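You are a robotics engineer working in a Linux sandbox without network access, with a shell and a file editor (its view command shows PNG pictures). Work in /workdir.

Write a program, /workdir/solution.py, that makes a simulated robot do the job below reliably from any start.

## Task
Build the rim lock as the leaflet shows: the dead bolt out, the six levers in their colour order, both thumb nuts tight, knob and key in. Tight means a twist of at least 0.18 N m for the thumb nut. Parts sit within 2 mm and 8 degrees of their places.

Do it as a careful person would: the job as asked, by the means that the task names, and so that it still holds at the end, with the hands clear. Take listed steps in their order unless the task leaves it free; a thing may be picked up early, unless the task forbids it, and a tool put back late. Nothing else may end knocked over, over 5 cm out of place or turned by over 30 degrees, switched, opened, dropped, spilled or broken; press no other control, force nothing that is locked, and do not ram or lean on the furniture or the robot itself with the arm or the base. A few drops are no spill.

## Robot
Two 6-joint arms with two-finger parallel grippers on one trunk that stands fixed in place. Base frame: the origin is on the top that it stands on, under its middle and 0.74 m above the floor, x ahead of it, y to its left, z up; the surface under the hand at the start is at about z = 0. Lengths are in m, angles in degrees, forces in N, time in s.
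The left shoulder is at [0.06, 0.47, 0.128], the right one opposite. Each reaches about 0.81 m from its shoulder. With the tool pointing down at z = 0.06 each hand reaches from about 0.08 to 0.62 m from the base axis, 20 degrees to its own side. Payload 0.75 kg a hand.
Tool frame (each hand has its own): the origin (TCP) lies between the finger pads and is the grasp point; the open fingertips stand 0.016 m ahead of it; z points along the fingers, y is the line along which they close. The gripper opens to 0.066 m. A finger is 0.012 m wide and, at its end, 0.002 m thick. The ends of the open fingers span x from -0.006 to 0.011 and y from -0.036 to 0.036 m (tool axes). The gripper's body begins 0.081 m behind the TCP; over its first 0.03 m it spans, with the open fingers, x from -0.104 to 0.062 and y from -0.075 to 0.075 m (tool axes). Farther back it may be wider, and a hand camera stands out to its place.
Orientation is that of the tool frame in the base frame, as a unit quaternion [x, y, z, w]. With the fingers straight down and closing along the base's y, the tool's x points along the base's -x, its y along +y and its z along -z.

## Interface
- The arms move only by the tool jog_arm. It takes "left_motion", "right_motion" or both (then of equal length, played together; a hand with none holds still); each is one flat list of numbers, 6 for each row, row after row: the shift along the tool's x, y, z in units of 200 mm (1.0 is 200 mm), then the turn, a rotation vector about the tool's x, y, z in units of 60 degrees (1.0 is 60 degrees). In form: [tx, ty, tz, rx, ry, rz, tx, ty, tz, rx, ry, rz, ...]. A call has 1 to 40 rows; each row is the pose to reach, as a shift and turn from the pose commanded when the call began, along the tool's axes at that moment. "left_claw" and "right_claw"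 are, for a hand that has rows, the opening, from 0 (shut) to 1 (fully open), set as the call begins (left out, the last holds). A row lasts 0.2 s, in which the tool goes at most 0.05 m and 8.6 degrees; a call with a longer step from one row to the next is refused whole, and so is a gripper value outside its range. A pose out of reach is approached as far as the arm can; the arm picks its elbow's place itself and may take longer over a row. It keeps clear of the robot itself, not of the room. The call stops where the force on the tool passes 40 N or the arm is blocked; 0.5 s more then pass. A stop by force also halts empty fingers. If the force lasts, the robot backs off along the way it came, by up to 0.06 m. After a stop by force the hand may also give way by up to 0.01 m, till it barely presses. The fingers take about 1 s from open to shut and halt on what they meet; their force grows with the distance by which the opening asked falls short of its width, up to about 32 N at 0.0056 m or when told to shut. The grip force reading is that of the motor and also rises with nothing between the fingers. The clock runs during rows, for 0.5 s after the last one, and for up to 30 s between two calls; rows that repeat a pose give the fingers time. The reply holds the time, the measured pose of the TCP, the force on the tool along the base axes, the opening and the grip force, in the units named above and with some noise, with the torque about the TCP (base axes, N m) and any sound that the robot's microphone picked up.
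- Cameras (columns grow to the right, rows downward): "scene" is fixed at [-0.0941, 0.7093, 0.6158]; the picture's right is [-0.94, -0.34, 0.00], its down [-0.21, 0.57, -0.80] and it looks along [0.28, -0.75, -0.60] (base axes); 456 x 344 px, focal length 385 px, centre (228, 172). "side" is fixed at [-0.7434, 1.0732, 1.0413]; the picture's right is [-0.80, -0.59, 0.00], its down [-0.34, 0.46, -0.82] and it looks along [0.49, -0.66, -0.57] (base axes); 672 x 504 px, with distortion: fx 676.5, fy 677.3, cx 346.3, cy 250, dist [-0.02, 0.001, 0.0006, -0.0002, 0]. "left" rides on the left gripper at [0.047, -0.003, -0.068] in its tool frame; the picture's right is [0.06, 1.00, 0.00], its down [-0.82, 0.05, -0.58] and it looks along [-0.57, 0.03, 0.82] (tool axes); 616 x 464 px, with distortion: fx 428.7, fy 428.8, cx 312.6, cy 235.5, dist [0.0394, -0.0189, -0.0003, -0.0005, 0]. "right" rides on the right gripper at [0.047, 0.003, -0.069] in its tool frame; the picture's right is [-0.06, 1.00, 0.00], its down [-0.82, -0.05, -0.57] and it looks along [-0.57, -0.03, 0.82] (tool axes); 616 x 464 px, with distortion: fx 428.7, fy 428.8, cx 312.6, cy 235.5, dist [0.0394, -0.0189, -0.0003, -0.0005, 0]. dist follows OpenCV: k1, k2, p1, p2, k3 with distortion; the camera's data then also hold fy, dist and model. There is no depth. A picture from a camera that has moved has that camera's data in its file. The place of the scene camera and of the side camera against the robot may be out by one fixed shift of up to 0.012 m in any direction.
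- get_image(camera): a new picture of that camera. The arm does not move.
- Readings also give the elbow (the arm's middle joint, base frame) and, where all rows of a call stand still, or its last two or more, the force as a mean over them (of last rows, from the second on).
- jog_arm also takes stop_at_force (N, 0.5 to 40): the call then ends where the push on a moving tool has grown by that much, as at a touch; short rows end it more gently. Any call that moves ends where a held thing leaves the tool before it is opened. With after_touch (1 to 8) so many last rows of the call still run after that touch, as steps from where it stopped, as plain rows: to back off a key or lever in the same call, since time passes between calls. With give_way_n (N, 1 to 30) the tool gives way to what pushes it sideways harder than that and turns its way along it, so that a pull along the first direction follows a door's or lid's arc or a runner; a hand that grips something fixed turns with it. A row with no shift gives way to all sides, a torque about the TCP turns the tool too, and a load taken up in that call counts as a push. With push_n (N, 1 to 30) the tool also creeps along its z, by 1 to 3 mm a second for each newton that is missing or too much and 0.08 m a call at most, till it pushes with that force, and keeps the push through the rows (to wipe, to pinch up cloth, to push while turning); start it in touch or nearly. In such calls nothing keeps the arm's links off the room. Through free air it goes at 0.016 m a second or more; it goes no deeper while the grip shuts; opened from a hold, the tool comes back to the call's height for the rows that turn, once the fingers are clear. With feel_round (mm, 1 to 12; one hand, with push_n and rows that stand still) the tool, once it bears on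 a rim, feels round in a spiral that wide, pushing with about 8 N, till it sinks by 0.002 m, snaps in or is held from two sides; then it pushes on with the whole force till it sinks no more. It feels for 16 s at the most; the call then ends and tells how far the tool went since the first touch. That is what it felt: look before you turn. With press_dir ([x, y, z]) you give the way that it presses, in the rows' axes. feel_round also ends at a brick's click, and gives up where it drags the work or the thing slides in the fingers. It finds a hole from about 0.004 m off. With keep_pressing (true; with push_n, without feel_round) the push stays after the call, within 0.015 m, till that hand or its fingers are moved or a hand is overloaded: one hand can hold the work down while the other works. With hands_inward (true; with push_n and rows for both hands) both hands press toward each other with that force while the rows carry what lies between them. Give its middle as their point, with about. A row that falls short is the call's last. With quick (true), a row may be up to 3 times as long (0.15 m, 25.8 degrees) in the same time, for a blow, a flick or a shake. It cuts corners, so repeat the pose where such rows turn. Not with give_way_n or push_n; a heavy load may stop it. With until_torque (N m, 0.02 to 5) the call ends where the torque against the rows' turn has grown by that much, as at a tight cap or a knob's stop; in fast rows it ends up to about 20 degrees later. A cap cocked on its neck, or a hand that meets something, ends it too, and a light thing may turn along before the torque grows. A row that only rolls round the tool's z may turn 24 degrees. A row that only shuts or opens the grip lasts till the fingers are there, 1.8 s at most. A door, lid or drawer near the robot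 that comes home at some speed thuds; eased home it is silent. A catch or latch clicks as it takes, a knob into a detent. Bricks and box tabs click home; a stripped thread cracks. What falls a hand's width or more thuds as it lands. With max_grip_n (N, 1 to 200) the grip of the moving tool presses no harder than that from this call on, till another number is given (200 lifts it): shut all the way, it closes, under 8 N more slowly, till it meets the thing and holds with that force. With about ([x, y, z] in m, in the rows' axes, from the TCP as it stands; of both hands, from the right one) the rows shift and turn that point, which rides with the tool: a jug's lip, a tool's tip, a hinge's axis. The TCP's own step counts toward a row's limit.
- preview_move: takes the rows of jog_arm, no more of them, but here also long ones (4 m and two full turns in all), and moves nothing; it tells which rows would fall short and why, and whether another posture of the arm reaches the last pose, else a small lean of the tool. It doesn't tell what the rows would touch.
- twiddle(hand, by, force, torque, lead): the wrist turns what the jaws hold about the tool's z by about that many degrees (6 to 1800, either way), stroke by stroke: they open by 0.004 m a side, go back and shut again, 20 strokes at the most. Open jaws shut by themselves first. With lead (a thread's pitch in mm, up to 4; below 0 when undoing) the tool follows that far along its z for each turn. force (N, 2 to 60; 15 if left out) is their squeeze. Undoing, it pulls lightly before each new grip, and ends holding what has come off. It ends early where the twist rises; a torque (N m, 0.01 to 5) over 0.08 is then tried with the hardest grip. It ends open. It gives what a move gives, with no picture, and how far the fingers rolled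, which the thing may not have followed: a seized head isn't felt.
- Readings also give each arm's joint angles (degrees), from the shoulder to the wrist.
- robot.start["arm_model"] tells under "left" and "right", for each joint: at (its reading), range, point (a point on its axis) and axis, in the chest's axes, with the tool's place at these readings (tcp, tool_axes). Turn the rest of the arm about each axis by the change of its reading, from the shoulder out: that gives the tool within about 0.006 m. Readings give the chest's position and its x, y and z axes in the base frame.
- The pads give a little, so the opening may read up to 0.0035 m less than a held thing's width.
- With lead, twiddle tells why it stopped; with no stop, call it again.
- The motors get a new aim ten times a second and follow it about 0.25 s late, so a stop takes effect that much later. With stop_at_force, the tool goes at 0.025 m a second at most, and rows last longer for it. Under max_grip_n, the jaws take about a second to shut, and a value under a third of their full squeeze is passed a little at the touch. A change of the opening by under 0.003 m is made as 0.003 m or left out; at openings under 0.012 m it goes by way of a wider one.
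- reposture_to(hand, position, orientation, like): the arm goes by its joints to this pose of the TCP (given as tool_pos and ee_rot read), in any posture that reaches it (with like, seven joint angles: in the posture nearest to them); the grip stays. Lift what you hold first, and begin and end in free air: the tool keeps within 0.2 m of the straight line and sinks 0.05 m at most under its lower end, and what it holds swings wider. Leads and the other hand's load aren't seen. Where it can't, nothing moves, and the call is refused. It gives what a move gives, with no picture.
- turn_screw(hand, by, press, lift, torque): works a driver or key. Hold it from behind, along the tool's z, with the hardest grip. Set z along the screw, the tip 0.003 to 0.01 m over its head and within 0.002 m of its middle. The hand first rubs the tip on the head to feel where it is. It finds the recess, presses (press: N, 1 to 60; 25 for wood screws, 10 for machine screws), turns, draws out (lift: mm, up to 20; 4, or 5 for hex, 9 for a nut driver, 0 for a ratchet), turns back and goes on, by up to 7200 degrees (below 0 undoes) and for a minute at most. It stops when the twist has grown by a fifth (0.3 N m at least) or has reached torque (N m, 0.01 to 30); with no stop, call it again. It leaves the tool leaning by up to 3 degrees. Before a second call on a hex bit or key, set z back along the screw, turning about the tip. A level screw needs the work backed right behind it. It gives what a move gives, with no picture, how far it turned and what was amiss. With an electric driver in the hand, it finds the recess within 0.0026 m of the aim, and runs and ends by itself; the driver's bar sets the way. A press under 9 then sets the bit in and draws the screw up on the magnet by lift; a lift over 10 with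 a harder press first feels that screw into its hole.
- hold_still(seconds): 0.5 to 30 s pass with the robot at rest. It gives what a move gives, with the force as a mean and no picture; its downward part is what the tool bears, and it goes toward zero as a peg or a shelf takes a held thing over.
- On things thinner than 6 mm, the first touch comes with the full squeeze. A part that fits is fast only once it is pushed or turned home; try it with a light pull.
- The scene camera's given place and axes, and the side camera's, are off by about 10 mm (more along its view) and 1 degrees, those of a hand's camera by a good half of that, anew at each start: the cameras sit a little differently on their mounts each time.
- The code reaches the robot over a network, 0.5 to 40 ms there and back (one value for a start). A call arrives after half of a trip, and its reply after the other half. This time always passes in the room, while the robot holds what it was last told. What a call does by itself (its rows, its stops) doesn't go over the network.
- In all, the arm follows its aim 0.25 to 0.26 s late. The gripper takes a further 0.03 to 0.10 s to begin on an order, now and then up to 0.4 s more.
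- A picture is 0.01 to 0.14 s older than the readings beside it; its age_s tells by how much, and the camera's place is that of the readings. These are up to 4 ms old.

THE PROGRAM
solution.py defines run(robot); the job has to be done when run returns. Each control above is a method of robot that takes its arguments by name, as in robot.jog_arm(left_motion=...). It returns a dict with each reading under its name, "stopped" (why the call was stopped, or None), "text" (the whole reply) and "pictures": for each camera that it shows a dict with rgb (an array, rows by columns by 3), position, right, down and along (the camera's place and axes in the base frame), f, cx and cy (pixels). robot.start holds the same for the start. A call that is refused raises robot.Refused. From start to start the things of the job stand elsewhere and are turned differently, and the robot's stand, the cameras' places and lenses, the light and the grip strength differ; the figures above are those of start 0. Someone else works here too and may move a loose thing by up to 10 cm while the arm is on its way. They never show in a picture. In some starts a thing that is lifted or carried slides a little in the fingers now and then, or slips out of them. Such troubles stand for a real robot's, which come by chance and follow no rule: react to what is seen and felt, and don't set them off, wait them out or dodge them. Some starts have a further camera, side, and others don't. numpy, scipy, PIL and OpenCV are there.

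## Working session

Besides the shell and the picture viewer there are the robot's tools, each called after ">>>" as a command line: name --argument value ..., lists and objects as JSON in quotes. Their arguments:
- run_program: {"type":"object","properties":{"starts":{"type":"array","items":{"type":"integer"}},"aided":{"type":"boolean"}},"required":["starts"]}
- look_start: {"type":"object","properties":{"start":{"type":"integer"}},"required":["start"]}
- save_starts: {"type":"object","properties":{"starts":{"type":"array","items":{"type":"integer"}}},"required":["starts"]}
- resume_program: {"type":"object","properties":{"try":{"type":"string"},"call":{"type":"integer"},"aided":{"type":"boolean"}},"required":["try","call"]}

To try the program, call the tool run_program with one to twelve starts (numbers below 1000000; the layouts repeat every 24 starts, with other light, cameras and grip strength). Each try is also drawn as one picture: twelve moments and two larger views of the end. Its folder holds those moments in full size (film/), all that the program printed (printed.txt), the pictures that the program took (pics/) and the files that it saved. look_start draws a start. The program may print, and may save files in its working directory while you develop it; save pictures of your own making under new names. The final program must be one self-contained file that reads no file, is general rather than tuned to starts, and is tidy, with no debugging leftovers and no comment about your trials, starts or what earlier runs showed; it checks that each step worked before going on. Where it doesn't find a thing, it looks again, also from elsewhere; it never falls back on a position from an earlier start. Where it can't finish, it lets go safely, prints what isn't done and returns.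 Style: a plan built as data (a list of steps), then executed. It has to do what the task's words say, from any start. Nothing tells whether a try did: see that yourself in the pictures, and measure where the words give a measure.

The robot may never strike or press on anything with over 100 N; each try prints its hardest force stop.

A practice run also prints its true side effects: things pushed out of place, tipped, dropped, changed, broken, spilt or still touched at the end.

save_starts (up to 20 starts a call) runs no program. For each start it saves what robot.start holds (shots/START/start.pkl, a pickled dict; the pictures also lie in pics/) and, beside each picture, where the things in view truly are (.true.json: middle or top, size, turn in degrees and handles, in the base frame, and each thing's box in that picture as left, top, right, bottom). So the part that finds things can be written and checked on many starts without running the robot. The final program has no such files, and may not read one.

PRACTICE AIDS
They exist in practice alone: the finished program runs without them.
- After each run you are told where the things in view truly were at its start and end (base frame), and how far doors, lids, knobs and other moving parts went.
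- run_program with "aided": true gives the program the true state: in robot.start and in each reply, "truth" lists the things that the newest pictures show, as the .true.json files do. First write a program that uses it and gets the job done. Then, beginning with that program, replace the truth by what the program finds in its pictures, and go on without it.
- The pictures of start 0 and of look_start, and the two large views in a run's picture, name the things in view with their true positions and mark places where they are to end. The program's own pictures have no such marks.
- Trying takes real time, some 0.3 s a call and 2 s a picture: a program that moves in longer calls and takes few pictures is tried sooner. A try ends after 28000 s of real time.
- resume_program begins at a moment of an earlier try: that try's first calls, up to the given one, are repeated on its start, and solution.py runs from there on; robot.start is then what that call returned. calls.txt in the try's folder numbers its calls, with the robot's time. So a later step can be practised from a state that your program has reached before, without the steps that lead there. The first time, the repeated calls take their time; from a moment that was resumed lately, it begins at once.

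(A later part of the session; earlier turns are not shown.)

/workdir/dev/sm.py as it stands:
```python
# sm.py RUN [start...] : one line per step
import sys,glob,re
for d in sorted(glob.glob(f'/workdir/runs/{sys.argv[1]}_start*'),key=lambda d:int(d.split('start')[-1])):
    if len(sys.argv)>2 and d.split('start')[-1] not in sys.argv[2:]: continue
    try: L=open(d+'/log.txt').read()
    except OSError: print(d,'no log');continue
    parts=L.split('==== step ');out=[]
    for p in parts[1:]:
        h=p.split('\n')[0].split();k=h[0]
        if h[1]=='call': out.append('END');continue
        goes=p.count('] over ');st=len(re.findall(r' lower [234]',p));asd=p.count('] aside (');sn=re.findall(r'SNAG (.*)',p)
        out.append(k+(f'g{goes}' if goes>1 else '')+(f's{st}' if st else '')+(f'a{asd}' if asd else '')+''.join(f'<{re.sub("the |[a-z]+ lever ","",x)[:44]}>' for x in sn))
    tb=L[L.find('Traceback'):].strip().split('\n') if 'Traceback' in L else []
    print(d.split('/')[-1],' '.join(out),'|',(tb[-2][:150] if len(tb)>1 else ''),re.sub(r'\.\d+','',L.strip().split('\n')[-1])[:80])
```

>>> run_program --starts '[2012,2008,2004,1031]' --aided true

```text
start 2012: the program ran to its end; ended at 818 s after 491 calls; force stops 0; side effects: none; picture: runs/041_start2012/film.png
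truly, at the start (base frame, m): dead bolt middle [0.057, -0.205, 0.031], turned -90.0 degrees; red-marked lever middle [0.088, 0.178, 0.021], turned -94.0 degrees; white-marked lever middle [0.038, 0.28, 0.021], turned -94.0 degrees; blue-marked lever middle [0.146, 0.173, 0.021], turned -94.0 degrees; black-marked lever middle [0.096, 0.275, 0.021], turned -94.0 degrees; green-marked lever middle [0.031, 0.182, 0.021], turned -94.0 degrees; purple-marked lever middle [0.154, 0.271, 0.021], turned -94.0 degrees; packing washer middle [0.175, -0.302, 0.022], turned -90.0 degrees; key bush middle [0.253, -0.374, 0.005], turned 164.0 degrees; latch bolt middle [0.113, -0.205, 0.029], turned -90.0 degrees; knob follower middle [0.208, -0.274, 0.024], turned 76.0 degrees; latch spring middle [0.057, -0.311, 0.016], turned -180.0 degrees; rim lock cover middle [0.312, 0.206, 0.03], turned -93.0 degrees; door knob middle [-0.016, -0.292, 0.034], turned -108.0 degrees; pipe key middle [0.175, -0.235, 0.042], turned -90.0 degrees; thumb nut middle [0.335, -0.37, 0.007], turned 125.0 degrees
truly, at the end (base frame, m): dead bolt middle [0.177, -0.024, 0.022], turned -89.0 degrees; red-marked lever middle [0.179, 0.005, 0.015], turned -87.0 degrees; white-marked lever middle [0.178, 0.005, 0.018], turned -91.0 degrees; blue-marked lever middle [0.179, 0.005, 0.02], turned -88.0 degrees; black-marked lever middle [0.178, 0.005, 0.022], turned -90.0 degrees; green-marked lever middle [0.179, 0.006, 0.025], turned -89.0 degrees; purple-marked lever middle [0.178, 0.005, 0.027], turned -89.0 degrees; packing washer middle [0.175, -0.302, 0.022], turned -90.0 degrees; key bush middle [0.253, -0.374, 0.005], turned 164.0 degrees; latch bolt middle [0.211, -0.039, 0.02], turned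 -90.0 degrees; knob follower middle [0.211, -0.014, 0.021], turned -90.0 degrees; latch spring middle [0.21, 0.02, 0.024], turned 179.0 degrees; rim lock cover middle [0.312, 0.206, 0.03], turned -93.0 degrees; door knob middle [-0.016, -0.292, 0.034], turned -108.0 degrees; pipe key middle [0.175, -0.235, 0.042], turned -90.0 degrees; thumb nut middle [0.335, -0.37, 0.007], turned 125.0 degrees
follower: the follower is not where it was

start 2008: the program ran to its end; ended at 1146 s after 712 calls; force stops 0; side effects: none; picture: runs/041_start2008/film.png
truly, at the start (base frame, m): dead bolt middle [0.234, 0.192, 0.031], turned 89.0 degrees; red-marked lever middle [0.213, -0.17, 0.021], turned 95.0 degrees; white-marked lever middle [0.28, -0.262, 0.021], turned 95.0 degrees; blue-marked lever middle [0.156, -0.175, 0.021], turned 95.0 degrees; black-marked lever middle [0.222, -0.268, 0.021], turned 95.0 degrees; green-marked lever middle [0.271, -0.165, 0.021], turned 95.0 degrees; purple-marked lever middle [0.164, -0.273, 0.021], turned 95.0 degrees; packing washer middle [0.117, 0.29, 0.022], turned 89.0 degrees; key bush middle [0.306, 0.244, 0.005], turned 166.0 degrees; latch bolt middle [0.178, 0.193, 0.029], turned 89.0 degrees; knob follower middle [0.038, 0.356, 0.012], turned -179.0 degrees; latch spring middle [0.235, 0.298, 0.016], turned -1.0 degrees; rim lock cover middle [0.016, -0.249, 0.03], turned 80.0 degrees; door knob middle [0.022, -0.091, 0.034], turned 56.0 degrees; pipe key middle [0.117, 0.223, 0.042], turned 89.0 degrees; thumb nut middle [0.15, 0.371, 0.007], turned 24.0 degrees
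truly, at the end (base frame, m): dead bolt middle [0.122, 0.024, 0.022], turned 90.0 degrees; red-marked lever middle [0.119, -0.004, 0.015], turned 92.0 degrees; white-marked lever middle [0.12, -0.004, 0.018], turned 88.0 degrees; blue-marked lever middle [0.119, -0.004, 0.02], turned 91.0 degrees; black-marked lever middle [0.12, -0.004, 0.022], turned 89.0 degrees; green-marked lever middle [0.119, -0.004, 0.025], turned 92.0 degrees; purple-marked lever middle [0.12, -0.004, 0.027], turned 90.0 degrees; packing washer middle [0.117, 0.29, 0.022], turned 90.0 degrees; key bush middle [0.306, 0.244, 0.005], turned 166.0 degrees; latch bolt middle [0.088, 0.04, 0.02], turned 89.0 degrees; knob follower middle [0.088, 0.014, 0.021], turned 89.0 degrees; latch spring middle [0.088, -0.02, 0.023], turned 180.0 degrees; rim lock cover middle [0.016, -0.249, 0.03], turned 80.0 degrees; door knob middle [0.022, -0.091, 0.034], turned 56.0 degrees; pipe key middle [0.116, 0.223, 0.042], turned 90.0 degrees; thumb nut middle [0.15, 0.371, 0.007], turned 24.0 degrees

start 2004: the program ran to its end; ended at 834 s after 504 calls; force stops 0; side effects: none; picture: runs/041_start2004/film.png
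truly, at the start (base frame, m): dead bolt middle [0.037, -0.198, 0.031], turned -91.0 degrees; red-marked lever middle [0.074, 0.185, 0.021], turned -86.0 degrees; white-marked lever middle [0.009, 0.279, 0.021], turned -86.0 degrees; blue-marked lever middle [0.132, 0.19, 0.021], turned -86.0 degrees; black-marked lever middle [0.067, 0.283, 0.021], turned -86.0 degrees; green-marked lever middle [0.016, 0.181, 0.021], turned -86.0 degrees; purple-marked lever middle [0.125, 0.287, 0.021], turned -86.0 degrees; packing washer middle [0.153, -0.296, 0.022], turned -91.0 degrees; key bush middle [0.255, -0.151, 0.007], turned 29.0 degrees; latch bolt middle [0.093, -0.199, 0.029], turned -91.0 degrees; knob follower middle [-0.028, -0.155, 0.008], turned -80.0 degrees; latch spring middle [0.036, -0.304, 0.016], turned 179.0 degrees; rim lock cover middle [0.292, 0.26, 0.03], turned -115.0 degrees; door knob middle [-0.025, -0.215, 0.034], turned -70.0 degrees; pipe key middle [0.154, -0.229, 0.042], turned -91.0 degrees; thumb nut middle [0.269, -0.072, 0.007], turned 70.0 degrees
truly, at the end (base frame, m): dead bolt middle [0.176, -0.025, 0.022], turned -90.0 degrees; red-marked lever middle [0.179, 0.006, 0.015], turned -89.0 degrees; white-marked lever middle [0.178, 0.006, 0.018], turned -92.0 degrees; blue-marked lever middle [0.179, 0.006, 0.02], turned -90.0 degrees; black-marked lever middle [0.179, 0.006, 0.022], turned -91.0 degrees; green-marked lever middle [0.179, 0.006, 0.025], turned -91.0 degrees; purple-marked lever middle [0.179, 0.006, 0.027], turned -90.0 degrees; packing washer middle [0.154, -0.296, 0.022], turned -91.0 degrees; key bush middle [0.255, -0.151, 0.007], turned 29.0 degrees; latch bolt middle [0.211, -0.038, 0.02], turned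 -90.0 degrees; knob follower middle [0.21, -0.013, 0.021], turned -90.0 degrees; latch spring middle [0.21, 0.022, 0.023], turned 0.0 degrees; rim lock cover middle [0.292, 0.26, 0.03], turned -115.0 degrees; door knob middle [-0.025, -0.215, 0.034], turned -70.0 degrees; pipe key middle [0.154, -0.229, 0.042], turned -91.0 degrees; thumb nut middle [0.269, -0.072, 0.007], turned 70.0 degrees

start 1031: the program ran to its end; ended at 792 s after 487 calls; force stops 0; side effects: none; picture: runs/041_start1031/film.png
truly, at the start (base frame, m): dead bolt middle [0.03, -0.208, 0.031], turned -91.0 degrees; red-marked lever middle [0.084, 0.194, 0.021], turned -103.0 degrees; white-marked lever middle [0.049, 0.303, 0.021], turned -103.0 degrees; blue-marked lever middle [0.14, 0.181, 0.021], turned -103.0 degrees; black-marked lever middle [0.106, 0.29, 0.021], turned -103.0 degrees; green-marked lever middle [0.027, 0.207, 0.021], turned -103.0 degrees; purple-marked lever middle [0.162, 0.276, 0.021], turned -103.0 degrees; packing washer middle [0.147, -0.307, 0.022], turned -91.0 degrees; key bush middle [0.324, -0.168, 0.007], turned 90.0 degrees; latch bolt middle [0.086, -0.21, 0.029], turned -91.0 degrees; knob follower middle [0.239, -0.387, 0.012], turned -12.0 degrees; latch spring middle [0.029, -0.314, 0.016], turned 179.0 degrees; rim lock cover middle [0.295, 0.213, 0.03], turned -83.0 degrees; door knob middle [0.341, 0.056, 0.034], turned 146.0 degrees; pipe key middle [0.147, -0.24, 0.042], turned -91.0 degrees; thumb nut middle [0.235, -0.166, 0.007], turned 89.0 degrees
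truly, at the end (base frame, m): dead bolt middle [0.178, -0.024, 0.022], turned -90.0 degrees; red-marked lever middle [0.181, 0.005, 0.015], turned -89.0 degrees; white-marked lever middle [0.18, 0.005, 0.018], turned -92.0 degrees; blue-marked lever middle [0.18, 0.005, 0.02], turned -90.0 degrees; black-marked lever middle [0.18, 0.005, 0.022], turned -90.0 degrees; green-marked lever middle [0.18, 0.005, 0.025], turned -90.0 degrees; purple-marked lever middle [0.18, 0.005, 0.027], turned -90.0 degrees; packing washer middle [0.147, -0.307, 0.022], turned -91.0 degrees; key bush middle [0.324, -0.168, 0.007], turned 90.0 degrees; latch bolt middle [0.212, -0.04, 0.02], turned -91.0 degrees; knob follower middle [0.212, -0.014, 0.021], turned -91.0 degrees; latch spring middle [0.212, 0.021, 0.024], turned 0.0 degrees; rim lock cover middle [0.295, 0.213, 0.03], turned -83.0 degrees; door knob middle [0.341, 0.056, 0.034], turned 146.0 degrees; pipe key middle [0.148, -0.24, 0.042], turned -91.0 degrees; thumb nut middle [0.235, -0.166, 0.007], turned 89.0 degrees
white lever: the arm was stopped: stopped in row 8 (left hand): the held thing left the tool; the commanded pose is now the measured one
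purple lever: the arm was stopped: stopped in row 5 (left hand): the held thing left the tool; the commanded pose is now the measured one
```

```bash
cd /workdir; python3 dev/sm.py 041; for s in 2012 2008 2004 1031; do echo "#### $s"; grep -E "====|SPOIL|push |SNAG|truth (dead|latch b)" runs/041_start$s/log.txt | grep -v "lever call" | cut -c1-130; done
```

```text
041_start1031 0s2 1 2 3<arm was stopped: stopped in row 8 (left hand> 4 5s1 6 7s3<arm was stopped: stopped in row 5 (left hand> 10s2 11 12 13 14 15 16 END |  cpu 86 real 1130
041_start2004 0s1 1 2 3s4 4s4 5 6s3 7s1 10s2 11 12 13 14s2a1 15 16 END |  cpu 177 real 1395
041_start2008 0 1 2 3s2 4s1 5s1 6s2 7s1 10 11 12 13<GAVE UP> 14s1a1 15 16<GAVE UP> END | ==== step 17 call 706 cpu 96 real 2178
041_start2012 0s2 1 2 3s3 4s1 5 6s1 7 10s2 11 12s2 13 14s2<follower is not where it was> 15 16 END |  cpu 94 real 1478
#### 2012
==== step 0 dead bolt call 67 cpu 49 real 179
  truth dead bolt [0.177, -0.026, 0.022] -90.0 0
==== step 1 dead bolt call 100 cpu 51 real 235
  truth dead bolt [0.177, -0.026, 0.022] -90.0 0
[125 p35] SPOIL dead bolt [-1. -0. -0.] 3.5
[134 p36] push right [ 0.  1. -0.] [-0.35  5.83 -0.76  0.23  0.12 -0.19] [-0.5  1.8 -0.2]
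[135 p36] push right [ 0.  1. -0.] [ 0.2  -0.09 -0.78  1.83  0.27  0.18] [0.2 0.4 0.4]
==== step 10 latch call 264 cpu 59 real 689
  truth latch bolt [0.211, -0.038, 0.02] -89.0 0
==== step 11 latch call 292 cpu 60 real 813
[303 p56] push right [-0. -1.  0.] [-0.22 -3.1  -0.26 -0.22 -0.62 -0.21] [-1.6 -3.1 -1.4]
[304 p56] push right [-0. -1.  0.] [ 0.29 -0.08  0.06 -1.02 -0.43 -0.07] [-0.8 -0.3 -0.1]
[308 p57] SPOIL latch [-0. -1. -0.] 3.3
[315 p58] push left [ 0. -1. -0.] [ 0.17 -7.5  -0.71  0.09  0.11 -0.07] [ 0.8 -0.5  0.7]
[316 p58] push left [ 0. -1. -0.] [ 0.07 -0.75 -0.71 -1.71  0.13 -0.  ] [ 1.5 -1.2  1. ]
[317 p58] push left [ 0. -1. -0.] [-0.14 -0.29 -0.7  -1.83  0.06  0.02] [-0.1 -0.9  0.6]
[328 p60] push left [ 0.99 -0.    0.1 ] [ 5.31  1.05 -0.13 -0.5  -0.01 -0.32] [-0.2 -1.2  1.2]
[329 p60] push left [ 0.99 -0.    0.1 ] [ 0.01 -0.33 -0.25 -0.16 -1.46 -0.04] [ 1.4 -1.5  1.1]
  truth latch bolt [0.211, -0.038, 0.02] -91.0 0
==== step 12 latch spring call 334 cpu 64 real 882
==== step 13 latch call 365 cpu 65 real 1094
[365 p64] SPOIL latch [0. 1. 0.] 1.5
[375 p65] push left [ 0.97 -0.    0.22] [ 3.93  0.65  1.35 -0.13 -0.21  0.25] [ 0.8 -0.1  0.8]
[376 p65] push left [ 0.97 -0.    0.22] [ 1.67 -0.48  1.15  0.17 -1.27  0.08] [-0.3 -2.5  0.5]
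[377 p65] push left [ 0.97 -0.    0.22] [ 1.48  0.83  1.3  -0.27 -1.67 -0.25] [-0.4  2.7 -0.1]
[378 p65] push left [ 0.97 -0.    0.22] [ 1.48  0.83  1.3  -0.27 -1.67 -0.25] [ 0.3  1.  -0.2]
[379 p65] push left [ 0.97 -0.    0.22] [ 1.36  0.11  1.47 -0.06 -1.78  0.16] [-0.7 -2.4 -0.2]
[392 p67] push left [-0. -1.  0.] [ 0.79 -6.06  0.58  0.14  0.31  0.1 ] [ 0.9 -2.  -0.9]
[393 p67] push left [-0. -1.  0.] [-0.31  0.51  0.92 -1.57 -0.01 -0.13] [-0.7  2.5 -0.7]
  truth latch bolt [0.211, -0.039, 0.02] -91.0 0
==== step 14 follower call 397 cpu 68 real 1189
[406 p71] SNAG the follower is not where it was
==== step 15 latch call 454 cpu 91 real 1322
  truth latch bolt [0.211, -0.039, 0.02] -90.0 0
==== step 16 dead bolt call 456 cpu 92 real 1325
[468 p81] push right [-0. -1.  0.] [-0.55 -1.24 -1.52 -0.55 -0.24 -0.07] [-1.4 -2.9 -1.1]
[469 p81] push right [-0. -1.  0.] [-0.55 -1.25 -1.44 -0.55 -0.23 -0.07] [ 1.5  4.9 -1.9]
[470 p81] push right [-0. -1.  0.] [-0.54 -1.09 -1.46 -0.54 -0.23 -0.1 ] [ 0.7  5.1 -2.4]
[471 p81] push right [-0. -1.  0.] [-0.54 -1.01 -1.46 -0.55 -0.23 -0.1 ] [ 1.1  5.2 -1.9]
[472 p81] push right [-0. -1.  0.] [-0.55 -0.93 -1.48 -0.57 -0.25 -0.11] [-0.2  3.5 -1.5]
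[485 p83] push right [-0. -1.  0.] [ 0.55 -3.53 -0.77 -0.36  0.16  0.09] [-0.5  0.4  0.4]
[486 p83] push right [-0. -1.  0.] [-0.2  -0.46 -0.79 -1.16 -0.04  0.11] [0.1 0.2 0.2]
[487 p83] push right [-0. -1.  0.] [-0.24  0.45 -0.57 -1.42 -0.04  0.14] [-0.1  0.1 -0.7]
  truth dead bolt [0.177, -0.024, 0.022] -89.0 0
==== step 17 call 490
#### 2008
==== step 0 dead bolt call 67 cpu 46 real 182
  truth dead bolt [0.123, 0.026, 0.022] 90.0 0
==== step 1 dead bolt call 98 cpu 47 real 226
  truth dead bolt [0.123, 0.026, 0.022] 90.0 0
[124 p35] SPOIL dead bolt [-1. -0. -0.] 3.5
[133 p36] push left [-0. -1.  0.] [-0.33 -6.83 -0.99  0.07 -0.16  0.11] [-0.5 -0.2  1.8]
[134 p36] push left [-0. -1.  0.] [ 0.52 -0.84 -1.46 -1.54  0.06 -0.15] [ 0.2  1.3 -0.1]
[135 p36] push left [-0. -1.  0.] [ 0.69 -0.53 -0.38 -1.72  0.07 -0.09] [-0.1 -2.7 -1.4]
[136 p36] push left [-0. -1.  0.] [ 0.71 -0.37 -0.42 -1.78  0.08 -0.09] [ 0.5 -0.8 -0.8]
[137 p36] push left [-0. -1.  0.] [ 0.71 -0.37 -0.42 -1.78  0.08 -0.09] [ 0.1 -0.6  0.1]
==== step 10 latch call 268 cpu 55 real 762
  truth latch bolt [0.088, 0.037, 0.02] 89.0 0
==== step 11 latch call 292 cpu 56 real 809
[302 p56] push left [ 0.  1. -0.] [ 0.14  4.95 -0.46  0.05 -0.25  0.15] [-0.5  2.4  0.1]
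[303 p56] push left [ 0.  1. -0.] [-0.52 -1.2   0.03  1.71 -0.45  0.11] [0.5 0.8 0.8]
[307 p57] SPOIL latch [-0. -1. -0.] 3.3
[316 p58] push right [-0.   -0.99 -0.1 ] [ 0.37 -9.27 -0.43 -0.27 -0.25  0.02] [-0.3  1.2 -0.7]
[317 p58] push right [-0.   -0.99 -0.1 ] [-0.23 -1.83 -0.78 -2.45 -0.42  0.07] [-1.1  0.1  2.9]
[318 p58] push right [-0.   -0.99 -0.1 ] [ 0.16  0.23 -0.54 -2.95 -0.28 -0.15] [-1.3 -1.3  0.1]
[332 p60] push right [ 0.99 -0.    0.1 ] [ 4.75  0.12  0.31  0.07 -0.36  0.14] [ 0.1  1.3 -0.2]
[333 p60] push right [ 0.99 -0.    0.1 ] [ 0.46 -1.01  0.4   0.37 -1.46 -0.08] [-0.2  2.1 -0.5]
[334 p60] push right [ 0.99 -0.    0.1 ] [ 0.52 -0.05  0.42  0.11 -1.55 -0.1 ] [ 1.  -1.6 -0.3]
[335 p60] push right [ 0.99 -0.    0.1 ] [-0.77  0.35  1.04 -0.04 -1.82  0.05] [ 0.1 -3.8 -0.5]
  truth latch bolt [0.088, 0.039, 0.02] 89.0 0
==== step 12 latch spring call 339 cpu 61 real 933
==== step 13 latch call 363 cpu 62 real 1035
[363 p64] SPOIL latch [0. 1. 0.] 1.5
[371 p65] push left [ 0.97 -0.    0.22] [ 5.72 -0.82  1.01  0.06  0.12 -0.02] [ 0.3 -0.2  0.9]
[372 p65] push left [ 0.97 -0.    0.22] [ 1.88 -0.58  0.88 -0.26 -1.35  0.06] [ 0.3 -3.2 -0.5]
[373 p65] push left [ 0.97 -0.    0.22] [ 1.74 -1.24  1.26 -0.15 -1.79  0.22] [-0.5  3.3 -0.3]
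[374 p65] push left [ 0.97 -0.    0.22] [ 1.39  0.78  1.47 -0.83 -2.24  0.24] [ 0.9 -2.   0.1]
[375 p65] push left [ 0.97 -0.    0.22] [ 1.43  0.62  1.29 -0.79 -2.25  0.24] [ 1.3 -0.9  0.5]
[390 p67] push right [-0.   -0.99 -0.1 ] [ 0.45 -7.58 -0.71 -0.04  0.15 -0.14] [-0.4 -1.  -0.9]
[391 p67] push right [-0.   -0.99 -0.1 ] [-0.54 -0.81 -0.49 -1.81 -0.13  0.05] [ 0.  -0.6 -0.3]
[392 p67] push right [-0.   -0.99 -0.1 ] [ 0.56  0.21 -0.45 -2.05  0.16  0.11] [0.6 0.9 0.7]
[403 p69] push right [-0.   -0.99 -0.1 ] [ 1.05 -7.04  0.03 -0.06  0.06  0.16] [ 0.  -0.4 -0.2]
[404 p69] push right [-0.   -0.99 -0.1 ] [ 0.47 -0.82  0.14 -1.76 -0.09  0.09] [0.5 2.5 0.3]
[405 p69] push right [-0.   -0.99 -0.1 ] [-0.08 -0.04 -0.97 -1.94 -0.14  0.13] [-0.2  2.6  1. ]
[418 p71] push right [-0.   -0.99 -0.1 ] [-0.96 -5.93 -1.43  0.2  -0.07 -0.26] [ 0.2 -0.2  1.8]
[419 p71] push right [-0.   -0.99 -0.1 ] [ 1.48 -0.89  2.03 -1.23  0.23  0.14] [-1.  -3.7 -0.5]
[420 p71] push right [-0.   -0.99 -0.1 ] [ 0.78  0.21  0.19 -1.51  0.23  0.2 ] [0.  1.8 0.8]
[432 p73] push right [-0.   -0.99 -0.1 ] [-0.66 -5.79 -0.5  -0.09  0.   -0.27] [-0.1  0.1  0. ]
[433 p73] push right [-0.   -0.99 -0.1 ] [ 0.78 -0.34  0.81 -1.51  0.28 -0.19] [ 0.5 -3.  -1.4]
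[448 p75] push right [-0.   -0.99 -0.1 ] [ 0.27 -7.4   0.2  -0.1  -0.66 -0.23] [-0.3 -2.6 -0.3]
[449 p75] push right [-0.   -0.99 -0.1 ] [ 0.09 -0.94  0.16 -1.91 -0.73  0.16] [0.7 0.9 0.7]
[450 p75] push right [-0.   -0.99 -0.1 ] [-0.64  0.09 -0.92 -2.16 -0.81 -0.1 ] [-0.2 -0.2  0.1]
[462 p77] push right [-0.   -0.99 -0.1 ] [ 0.03 -6.51 -0.58  0.27  0.28 -0.31] [-0.1 -2.1  0.1]
[463 p77] push right [-0.   -0.99 -0.1 ] [ 1.82 -0.05  0.87 -1.4   0.62  0.1 ] [-0.4 -0.7  0.1]
[477 p79] push right [-0.   -0.99 -0.1 ] [-1.41 -6.79 -1.6  -0.34 -0.31  0.15] [ 0.1 -1.4 -0.2]
[478 p79] push right [-0.   -0.99 -0.1 ] [ 0.57 -0.49 -0.07 -2.06  0.06  0.2 ] [-0.1 -2.2 -1.6]
[479 p79] push right [-0.   -0.99 -0.1 ] [ 1.19 -0.29 -0.14 -2.09  0.23  0.2 ] [ 0.4  2.6 -0.1]
[480 p79] push right [-0.   -0.99 -0.1 ] [ 0.73 -0.38 -0.18 -2.06  0.11  0.08] [-1.   1.9 -1.2]
[481 p79] push right [-0.   -0.99 -0.1 ] [ 1.37 -0.32  0.18 -2.08  0.23  0.09] [-0.4  0.8 -0.1]
[494 p81] push right [-0.   -0.99 -0.1 ] [ 1.12 -6.33  0.14  0.35  0.26  0.03] [ 0.1 -2.7 -0.8]
[495 p81] push right [-0.   -0.99 -0.1 ] [ 0.65 -0.25  0.21 -1.26  0.1   0.43] [-0.5  0.3 -0.1]
[496 p81] SNAG GAVE UP
  truth latch bolt [0.088, 0.039, 0.02] 89.0 0
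==== step 14 follower call 496 cpu 75 real 1251
==== step 15 latch call 559 cpu 85 real 1393
  truth latch bolt [0.088, 0.039, 0.02] 89.0 0
==== step 16 dead bolt call 561 cpu 85 real 1395
[570 p93] push left [ 0.  1. -0.] [ 1.05  4.81 -0.48  0.2   0.17  0.  ] [-0.3 -1.2  2.2]
[571 p93] push left [ 0.  1. -0.] [-0.24  0.78 -1.    1.16 -0.16  0.03] [ 1.  -2.5 -1.6]
[572 p93] push left [ 0.  1. -0.] [-0.24  0.78 -1.    1.16 -0.16  0.03] [ 0.6 -3.1 -0.8]
[573 p93] push left [ 0.  1. -0.] [-0.24  0.78 -1.    1.16 -0.16  0.03] [ 0.1 -4.  -0.2]
[574 p93] push left [ 0.  1. -0.] [-0.24  0.78 -1.    1.16 -0.16  0.03] [ 1.3 -4.4 -0.1]
[591 p95] push left [ 0.  1. -0.] [0.25 3.18 0.18 0.43 0.26 0.12] [-0.5  0.4 -1.2]
[592 p95] push left [ 0.  1. -0.] [ 0.05  1.98  0.32  0.77  0.2  -0.13] [ 0.3 -2.2 -0.6]
[593 p95] push left [ 0.  1. -0.] [-0.08  1.58  0.54  0.9   0.16 -0.13] [ 0.4 -3.6 -2.8]
[594 p95] push left [ 0.  1. -0.] [-0.08  1.58  0.54  0.9   0.19 -0.17] [ 0.9 -1.7 -0.9]
[595 p95] push left [ 0.  1. -0.] [-0.08  1.58  0.54  0.9   0.19 -0.17] [ 0.7 -1.3 -1.3]
[607 p97] push left [ 0.  1. -0.] [-0.08  4.63 -0.21 -0.09  0.07  0.01] [ 0.4 -0.1 -1. ]
[608 p97] push left [ 0.  1. -0.] [-0.12  1.14  1.26  1.03  0.12 -0.14] [ 0.7 -0.3 -2.8]
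[609 p97] push left [ 0.  1. -0.] [-0.12  1.14  1.26  1.03  0.12 -0.14] [-0.5 -0.4 -1.7]
[610 p97] push left [ 0.  1. -0.] [-0.15  0.96  1.65  1.15  0.09 -0.14] [ 0.7 -0.5  0.5]
[611 p97] push left [ 0.  1. -0.] [-0.07  1.13  1.31  1.23  0.08 -0.13] [-1.2  3.2  2.2]
[627 p99] push left [ 0.  1. -0.] [ 0.4   5.02 -0.3   0.45 -0.03  0.06] [-0.3 -2.4  0.1]
[628 p99] push left [ 0.  1. -0.] [ 0.03  1.95 -0.46  1.28 -0.13  0.05] [ 0.2 -2.4 -0.1]
[629 p99] push left [ 0.  1. -0.] [ 0.03  1.89 -0.38  1.28 -0.13  0.05] [ 0.  -3.7 -1.9]
[630 p99] push left [ 0.  1. -0.] [ 0.01  1.74 -0.26  1.34 -0.14  0.05] [ 0.  -6.2 -1.4]
[631 p99] push left [ 0.  1. -0.] [ 0.01  1.74 -0.26  1.34 -0.14  0.05] [ 0.6 -5.  -1.9]
[644 p101] push left [ 0.  1. -0.] [-0.39  6.28 -0.2  -0.08  0.09 -0.17] [ 0.4 -0.3 -0.7]
[645 p101] push left [ 0.  1. -0.] [-0.16  1.65 -0.21  1.16  0.2   0.15] [-0.2 -3.9 -0.4]
[646 p101] push left [ 0.  1. -0.] [-0.19  1.68 -0.2   1.16  0.27  0.07] [-0.4 -1.3 -0.9]
[647 p101] push left [ 0.  1. -0.] [-0.11  1.78 -0.27  1.12  0.36 -0.02] [-0.2 -3.4 -1.3]
[648 p101] push left [ 0.  1. -0.] [-0.14  1.77 -0.28  1.14  0.44 -0.09] [ 0.5 -4.8  0.6]
[662 p103] push left [ 0.  1. -0.] [-0.06  5.37 -0.71 -0.2   0.45 -0.12] [ 0.   1.2 -0.5]
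[663 p103] push left [ 0.  1. -0.] [-0.3   2.15 -0.57  0.63  0.4  -0.05] [-0.9 -5.4 -0.7]
[664 p103] push left [ 0.  1. -0.] [-0.3   2.15 -0.57  0.63  0.4  -0.05] [-0.6 -3.3 -0.1]
[665 p103] push left [ 0.  1. -0.] [-0.3   2.15 -0.57  0.63  0.4  -0.05] [-0.6 -4.  -1.4]
[666 p103] push left [ 0.  1. -0.] [-0.29  1.98 -0.38  0.69  0.41 -0.06] [-0.2 -4.5 -2.5]
[679 p105] push left [ 0.  1. -0.] [0.38 5.57 0.03 0.28 0.21 0.24] [-0.7  2.1 -0.9]
[680 p105] push left [ 0.  1. -0.] [-0.09  1.69  0.25  1.27  0.13 -0.12] [ 0.6 -2.5 -0.6]
[681 p105] push left [ 0.  1. -0.] [-0.09  1.6   0.31  1.31  0.11 -0.19] [-0.2 -2.7  0.1]
[682 p105] push left [ 0.  1. -0.] [-0.18  1.6   0.31  1.31  0.11 -0.2 ] [ 0.5 -2.  -0.2]
[683 p105] push left [ 0.  1. -0.] [-0.1   1.58  0.28  1.33  0.12  0.09] [ 0.6 -3.5  0.7]
[700 p107] push left [ 0.  1. -0.] [ 0.19  4.76  0.21  0.17 -0.12 -0.  ] [-0.9  2.2 -0.5]
[701 p107] push left [ 0.  1. -0.] [ 0.14  1.55  0.27  1.01 -0.15 -0.04] [-0.2 -1.  -0.1]
[702 p107] push left [ 0.  1. -0.] [ 0.19  1.19  1.49  1.23 -0.17 -0.04] [-1.   2.3 -0.7]
[703 p107] push left [ 0.  1. -0.] [ 0.06  1.74 -0.14  1.18 -0.17 -0.05] [-0.5  0.2  2.7]
[704 p107] push left [ 0.  1. -0.] [ 0.01  1.32  0.75  1.41 -0.22 -0.04] [ 0.3  0.8 -0.7]
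[706 p107] SNAG GAVE UP
==== step 17 call 706
#### 2004
==== step 0 dead bolt call 65 cpu 147 real 277
  truth dead bolt [0.177, -0.026, 0.022] -90.0 0
==== step 1 dead bolt call 94 cpu 148 real 328
  truth dead bolt [0.177, -0.026, 0.022] -90.0 0
[122 p34] SPOIL dead bolt [-1. -0. -0.] 3.5
[130 p35] push right [ 0.  1. -0.] [ 0.41  6.46 -0.4  -0.13 -0.11 -0.02] [0.5 0.5 1.3]
[131 p35] push right [ 0.  1. -0.] [-0.13  1.27 -0.43  1.25 -0.23  0.16] [-0.7 -0.5  0.2]
[132 p35] push right [ 0.  1. -0.] [-0.41  0.94 -0.36  1.33 -0.35  0.04] [0.1 0.3 0.1]
[133 p35] push right [ 0.  1. -0.] [-0.15  0.9  -0.42  1.36 -0.27  0.08] [-0.3 -0.4  1.1]
[134 p35] push right [ 0.  1. -0.] [-0.06  0.79 -0.39  1.39 -0.26  0.07] [0.  0.8 1.2]
==== step 10 latch call 291 cpu 156 real 838
  truth latch bolt [0.21, -0.038, 0.02] -88.0 0
==== step 11 latch call 321 cpu 157 real 903
[335 p55] push left [ 0.99 -0.    0.1 ] [ 5.2  -0.2   0.92  0.03  0.08 -0.25] [-0.9  0.9 -0.8]
[336 p55] push left [ 0.99 -0.    0.1 ] [ 0.74 -0.15  0.9   0.02 -1.09 -0.18] [ 0.2 -0.3 -0.2]
[337 p55] push left [ 0.99 -0.    0.1 ] [ 0.57 -0.57  0.99  0.12 -1.19 -0.22] [ 0.8 -1.2 -0.1]
[338 p55] push left [ 0.99 -0.    0.1 ] [ 0.56 -0.5   0.98  0.11 -1.19 -0.22] [-0.1 -1.3  0. ]
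[339 p55] push left [ 0.99 -0.    0.1 ] [ 0.55 -0.43  0.97  0.1  -1.19 -0.22] [ 0.3 -1.   0.4]
[343 p56] SPOIL latch [-0. -1. -0.] 3.3
[353 p57] push left [-0. -1.  0.] [-0.82 -7.66  0.16 -0.24 -0.35  0.02] [-1.4  4.2 -0.6]
[354 p57] push left [-0. -1.  0.] [-0.31 -0.94 -0.02 -2.01 -0.19 -0.14] [ 0.2 -0.1  1.2]
[355 p57] push left [-0. -1.  0.] [-1.7  -0.14 -1.16 -2.28 -0.46 -0.05] [-0.3  1.9 -0.2]
[368 p59] push left [ 0.99 -0.    0.1 ] [ 6.26  0.67  0.77 -0.19  0.42  0.14] [-0.9  3.2 -0.7]
[369 p59] push left [ 0.99 -0.    0.1 ] [ 0.21 -0.47  0.92  0.09 -1.22 -0.33] [ 0.8 -3.9 -0.2]
[370 p59] push left [ 0.99 -0.    0.1 ] [ 0.3   0.7  -1.4   0.01 -1.27 -0.11] [ 1.4 -4.7  0.1]
  truth latch bolt [0.211, -0.038, 0.02] -90.0 0
==== step 12 latch spring call 375 cpu 162 real 1016
==== step 13 latch call 401 cpu 163 real 1133
[401 p63] SPOIL latch [0. 1. 0.] 1.5
[412 p64] push left [ 0.99 -0.    0.1 ] [ 4.63  0.24  0.84 -0.25  0.03  0.18] [ 0.1 -1.6  0.6]
[413 p64] push left [ 0.99 -0.    0.1 ] [ 0.79  0.52  0.7  -0.29 -1.03 -0.03] [-0.5  2.9  0.2]
[414 p64] push left [ 0.99 -0.    0.1 ] [ 0.64  0.31  0.58 -0.24 -1.1  -0.07] [-0.5  1.5  0.3]
[415 p64] push left [ 0.99 -0.    0.1 ] [ 0.6   0.38  0.57 -0.27 -1.17 -0.13] [ 0.2  1.1 -0.6]
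[416 p64] push left [ 0.99 -0.    0.1 ] [ 0.53  0.76  0.58 -0.38 -1.24  0.13] [-0.5  3.1  0.2]
[431 p66] push left [-0. -1.  0.] [-0.42 -5.76 -0.42 -0.05  0.1  -0.06] [ 0.9 -4.4 -0.1]
[432 p66] push left [-0. -1.  0.] [-0.83  0.09 -0.17 -1.56  0.01  0.16] [-0.8  2.9 -0.9]
  truth latch bolt [0.211, -0.038, 0.02] -90.0 0
==== step 14 follower call 435 cpu 166 real 1220
==== step 15 latch call 499 cpu 177 real 1390
  truth latch bolt [0.211, -0.038, 0.02] -90.0 0
==== step 16 dead bolt call 501 cpu 178 real 1392
  truth dead bolt [0.176, -0.025, 0.022] -90.0 0
==== step 17 call 503
#### 1031
==== step 0 dead bolt call 65 cpu 44 real 169
  truth dead bolt [0.178, -0.026, 0.022] -90.0 0
==== step 1 dead bolt call 95 cpu 46 real 219
  truth dead bolt [0.178, -0.026, 0.022] -90.0 0
[122 p34] SPOIL dead bolt [-1. -0. -0.] 3.5
[130 p35] push right [ 0.  1. -0.] [-0.65  6.46 -0.71 -0.24 -0.06  0.12] [-0.2  1.3  1.2]
[131 p35] push right [ 0.  1. -0.] [ 0.04  2.13 -0.73  0.95  0.05 -0.08] [-1.  -3.5 -1. ]
[132 p35] push right [ 0.  1. -0.] [ 0.42  1.01 -0.77  1.2   0.12 -0.11] [-1.  -0.1 -0.4]
[133 p35] push right [ 0.  1. -0.] [ 0.42  1.   -0.69  1.21  0.12 -0.11] [-1.3 -1.  -0.1]
[134 p35] push right [ 0.  1. -0.] [ 0.53  0.58 -0.48  1.25  0.13 -0.11] [ 1.  -1.  -0.5]
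[147 p36] SNAG the arm was stopped: stopped in row 8 (left hand): the held thing left the tool; the commanded pose is now the meas
[272 p51] SNAG the arm was stopped: stopped in row 5 (left hand): the held thing left the tool; the commanded pose is now the meas
==== step 10 latch call 311 cpu 72 real 692
  truth latch bolt [0.212, -0.04, 0.02] -90.0 0
==== step 11 latch call 337 cpu 73 real 787
[339 p61] SPOIL latch [-0. -1. -0.] 3.3
[346 p62] push right [ 0.  1. -0.] [ 0.27  8.39  0.11  0.12 -0.28 -0.22] [1.1 0.4 2.4]
[347 p62] push right [ 0.  1. -0.] [ 0.17  0.85 -0.18  2.18 -0.21  0.02] [1.1 2.8 1.3]
[348 p62] push right [ 0.  1. -0.] [-0.13  0.01 -0.19  2.32 -0.3   0.09] [ 0.9  3.3 -0.4]
[362 p64] push left [ 0.99 -0.    0.1 ] [ 5.36  0.28  0.51 -0.08 -0.05  0.12] [ 0.1  1.8 -0.1]
[363 p64] push left [ 0.99 -0.    0.1 ] [-0.1  -0.02  1.17 -0.05 -1.42  0.05] [-0.5  3.3 -1. ]
  truth latch bolt [0.212, -0.04, 0.02] -90.0 0
==== step 12 latch spring call 366 cpu 76 real 842
==== step 13 latch call 399 cpu 77 real 957
[399 p69] SPOIL latch [0. 1. 0.] 1.5
[409 p70] push right [ 0.99 -0.    0.1 ] [ 6.3   0.87  1.49 -0.06 -0.04  0.32] [-0.3  1.3  1.3]
[410 p70] push right [ 0.99 -0.    0.1 ] [ 1.49  0.86  1.85  0.06 -1.69  0.21] [-1.7 -0.7  1.2]
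[411 p70] push right [ 0.99 -0.    0.1 ] [ 1.82  0.02  1.79  0.38 -2.07 -0.12] [-1.4 -2.   0.6]
[412 p70] push right [ 0.99 -0.    0.1 ] [ 1.58  0.95  1.33  0.3  -2.52  0.04] [-1.2  0.2  0.9]
[413 p70] push right [ 0.99 -0.    0.1 ] [ 1.42  0.57  1.63  0.52 -2.93  0.13] [-0.5  0.5 -0.3]
[429 p72] push right [ 0.  1. -0.] [-1.15  5.32 -0.91  0.08 -0.57  0.03] [-1.1 -0.5 -0.2]
[430 p72] push right [ 0.  1. -0.] [ 0.22  0.54 -0.81  1.39 -0.22 -0.03] [-0.7 -0.4 -0.4]
[431 p72] push right [ 0.  1. -0.] [-0.74  0.25 -0.51  1.47 -0.47 -0.04] [-1.2 -1.6 -0.4]
[441 p74] push right [ 0.  1. -0.] [-1.49  6.76 -0.75  0.3  -0.4  -0.06] [0.6 0.3 0.9]
[442 p74] push right [ 0.  1. -0.] [-0.7   0.7  -0.64  2.01 -0.12  0.18] [-0.7 -0.4  0.2]
[443 p74] push right [ 0.  1. -0.] [-0.52  0.13 -0.65  2.18 -0.07  0.19] [ 0.2 -1.   1.1]
  truth latch bolt [0.213, -0.039, 0.02] -91.0 0
==== step 14 follower call 447 cpu 82 real 1048
==== step 15 latch call 482 cpu 85 real 1123
  truth latch bolt [0.212, -0.04, 0.02] -91.0 0
==== step 16 dead bolt call 484 cpu 86 real 1126
  truth dead bolt [0.178, -0.024, 0.022] -90.0 0
==== step 17 call 486
```

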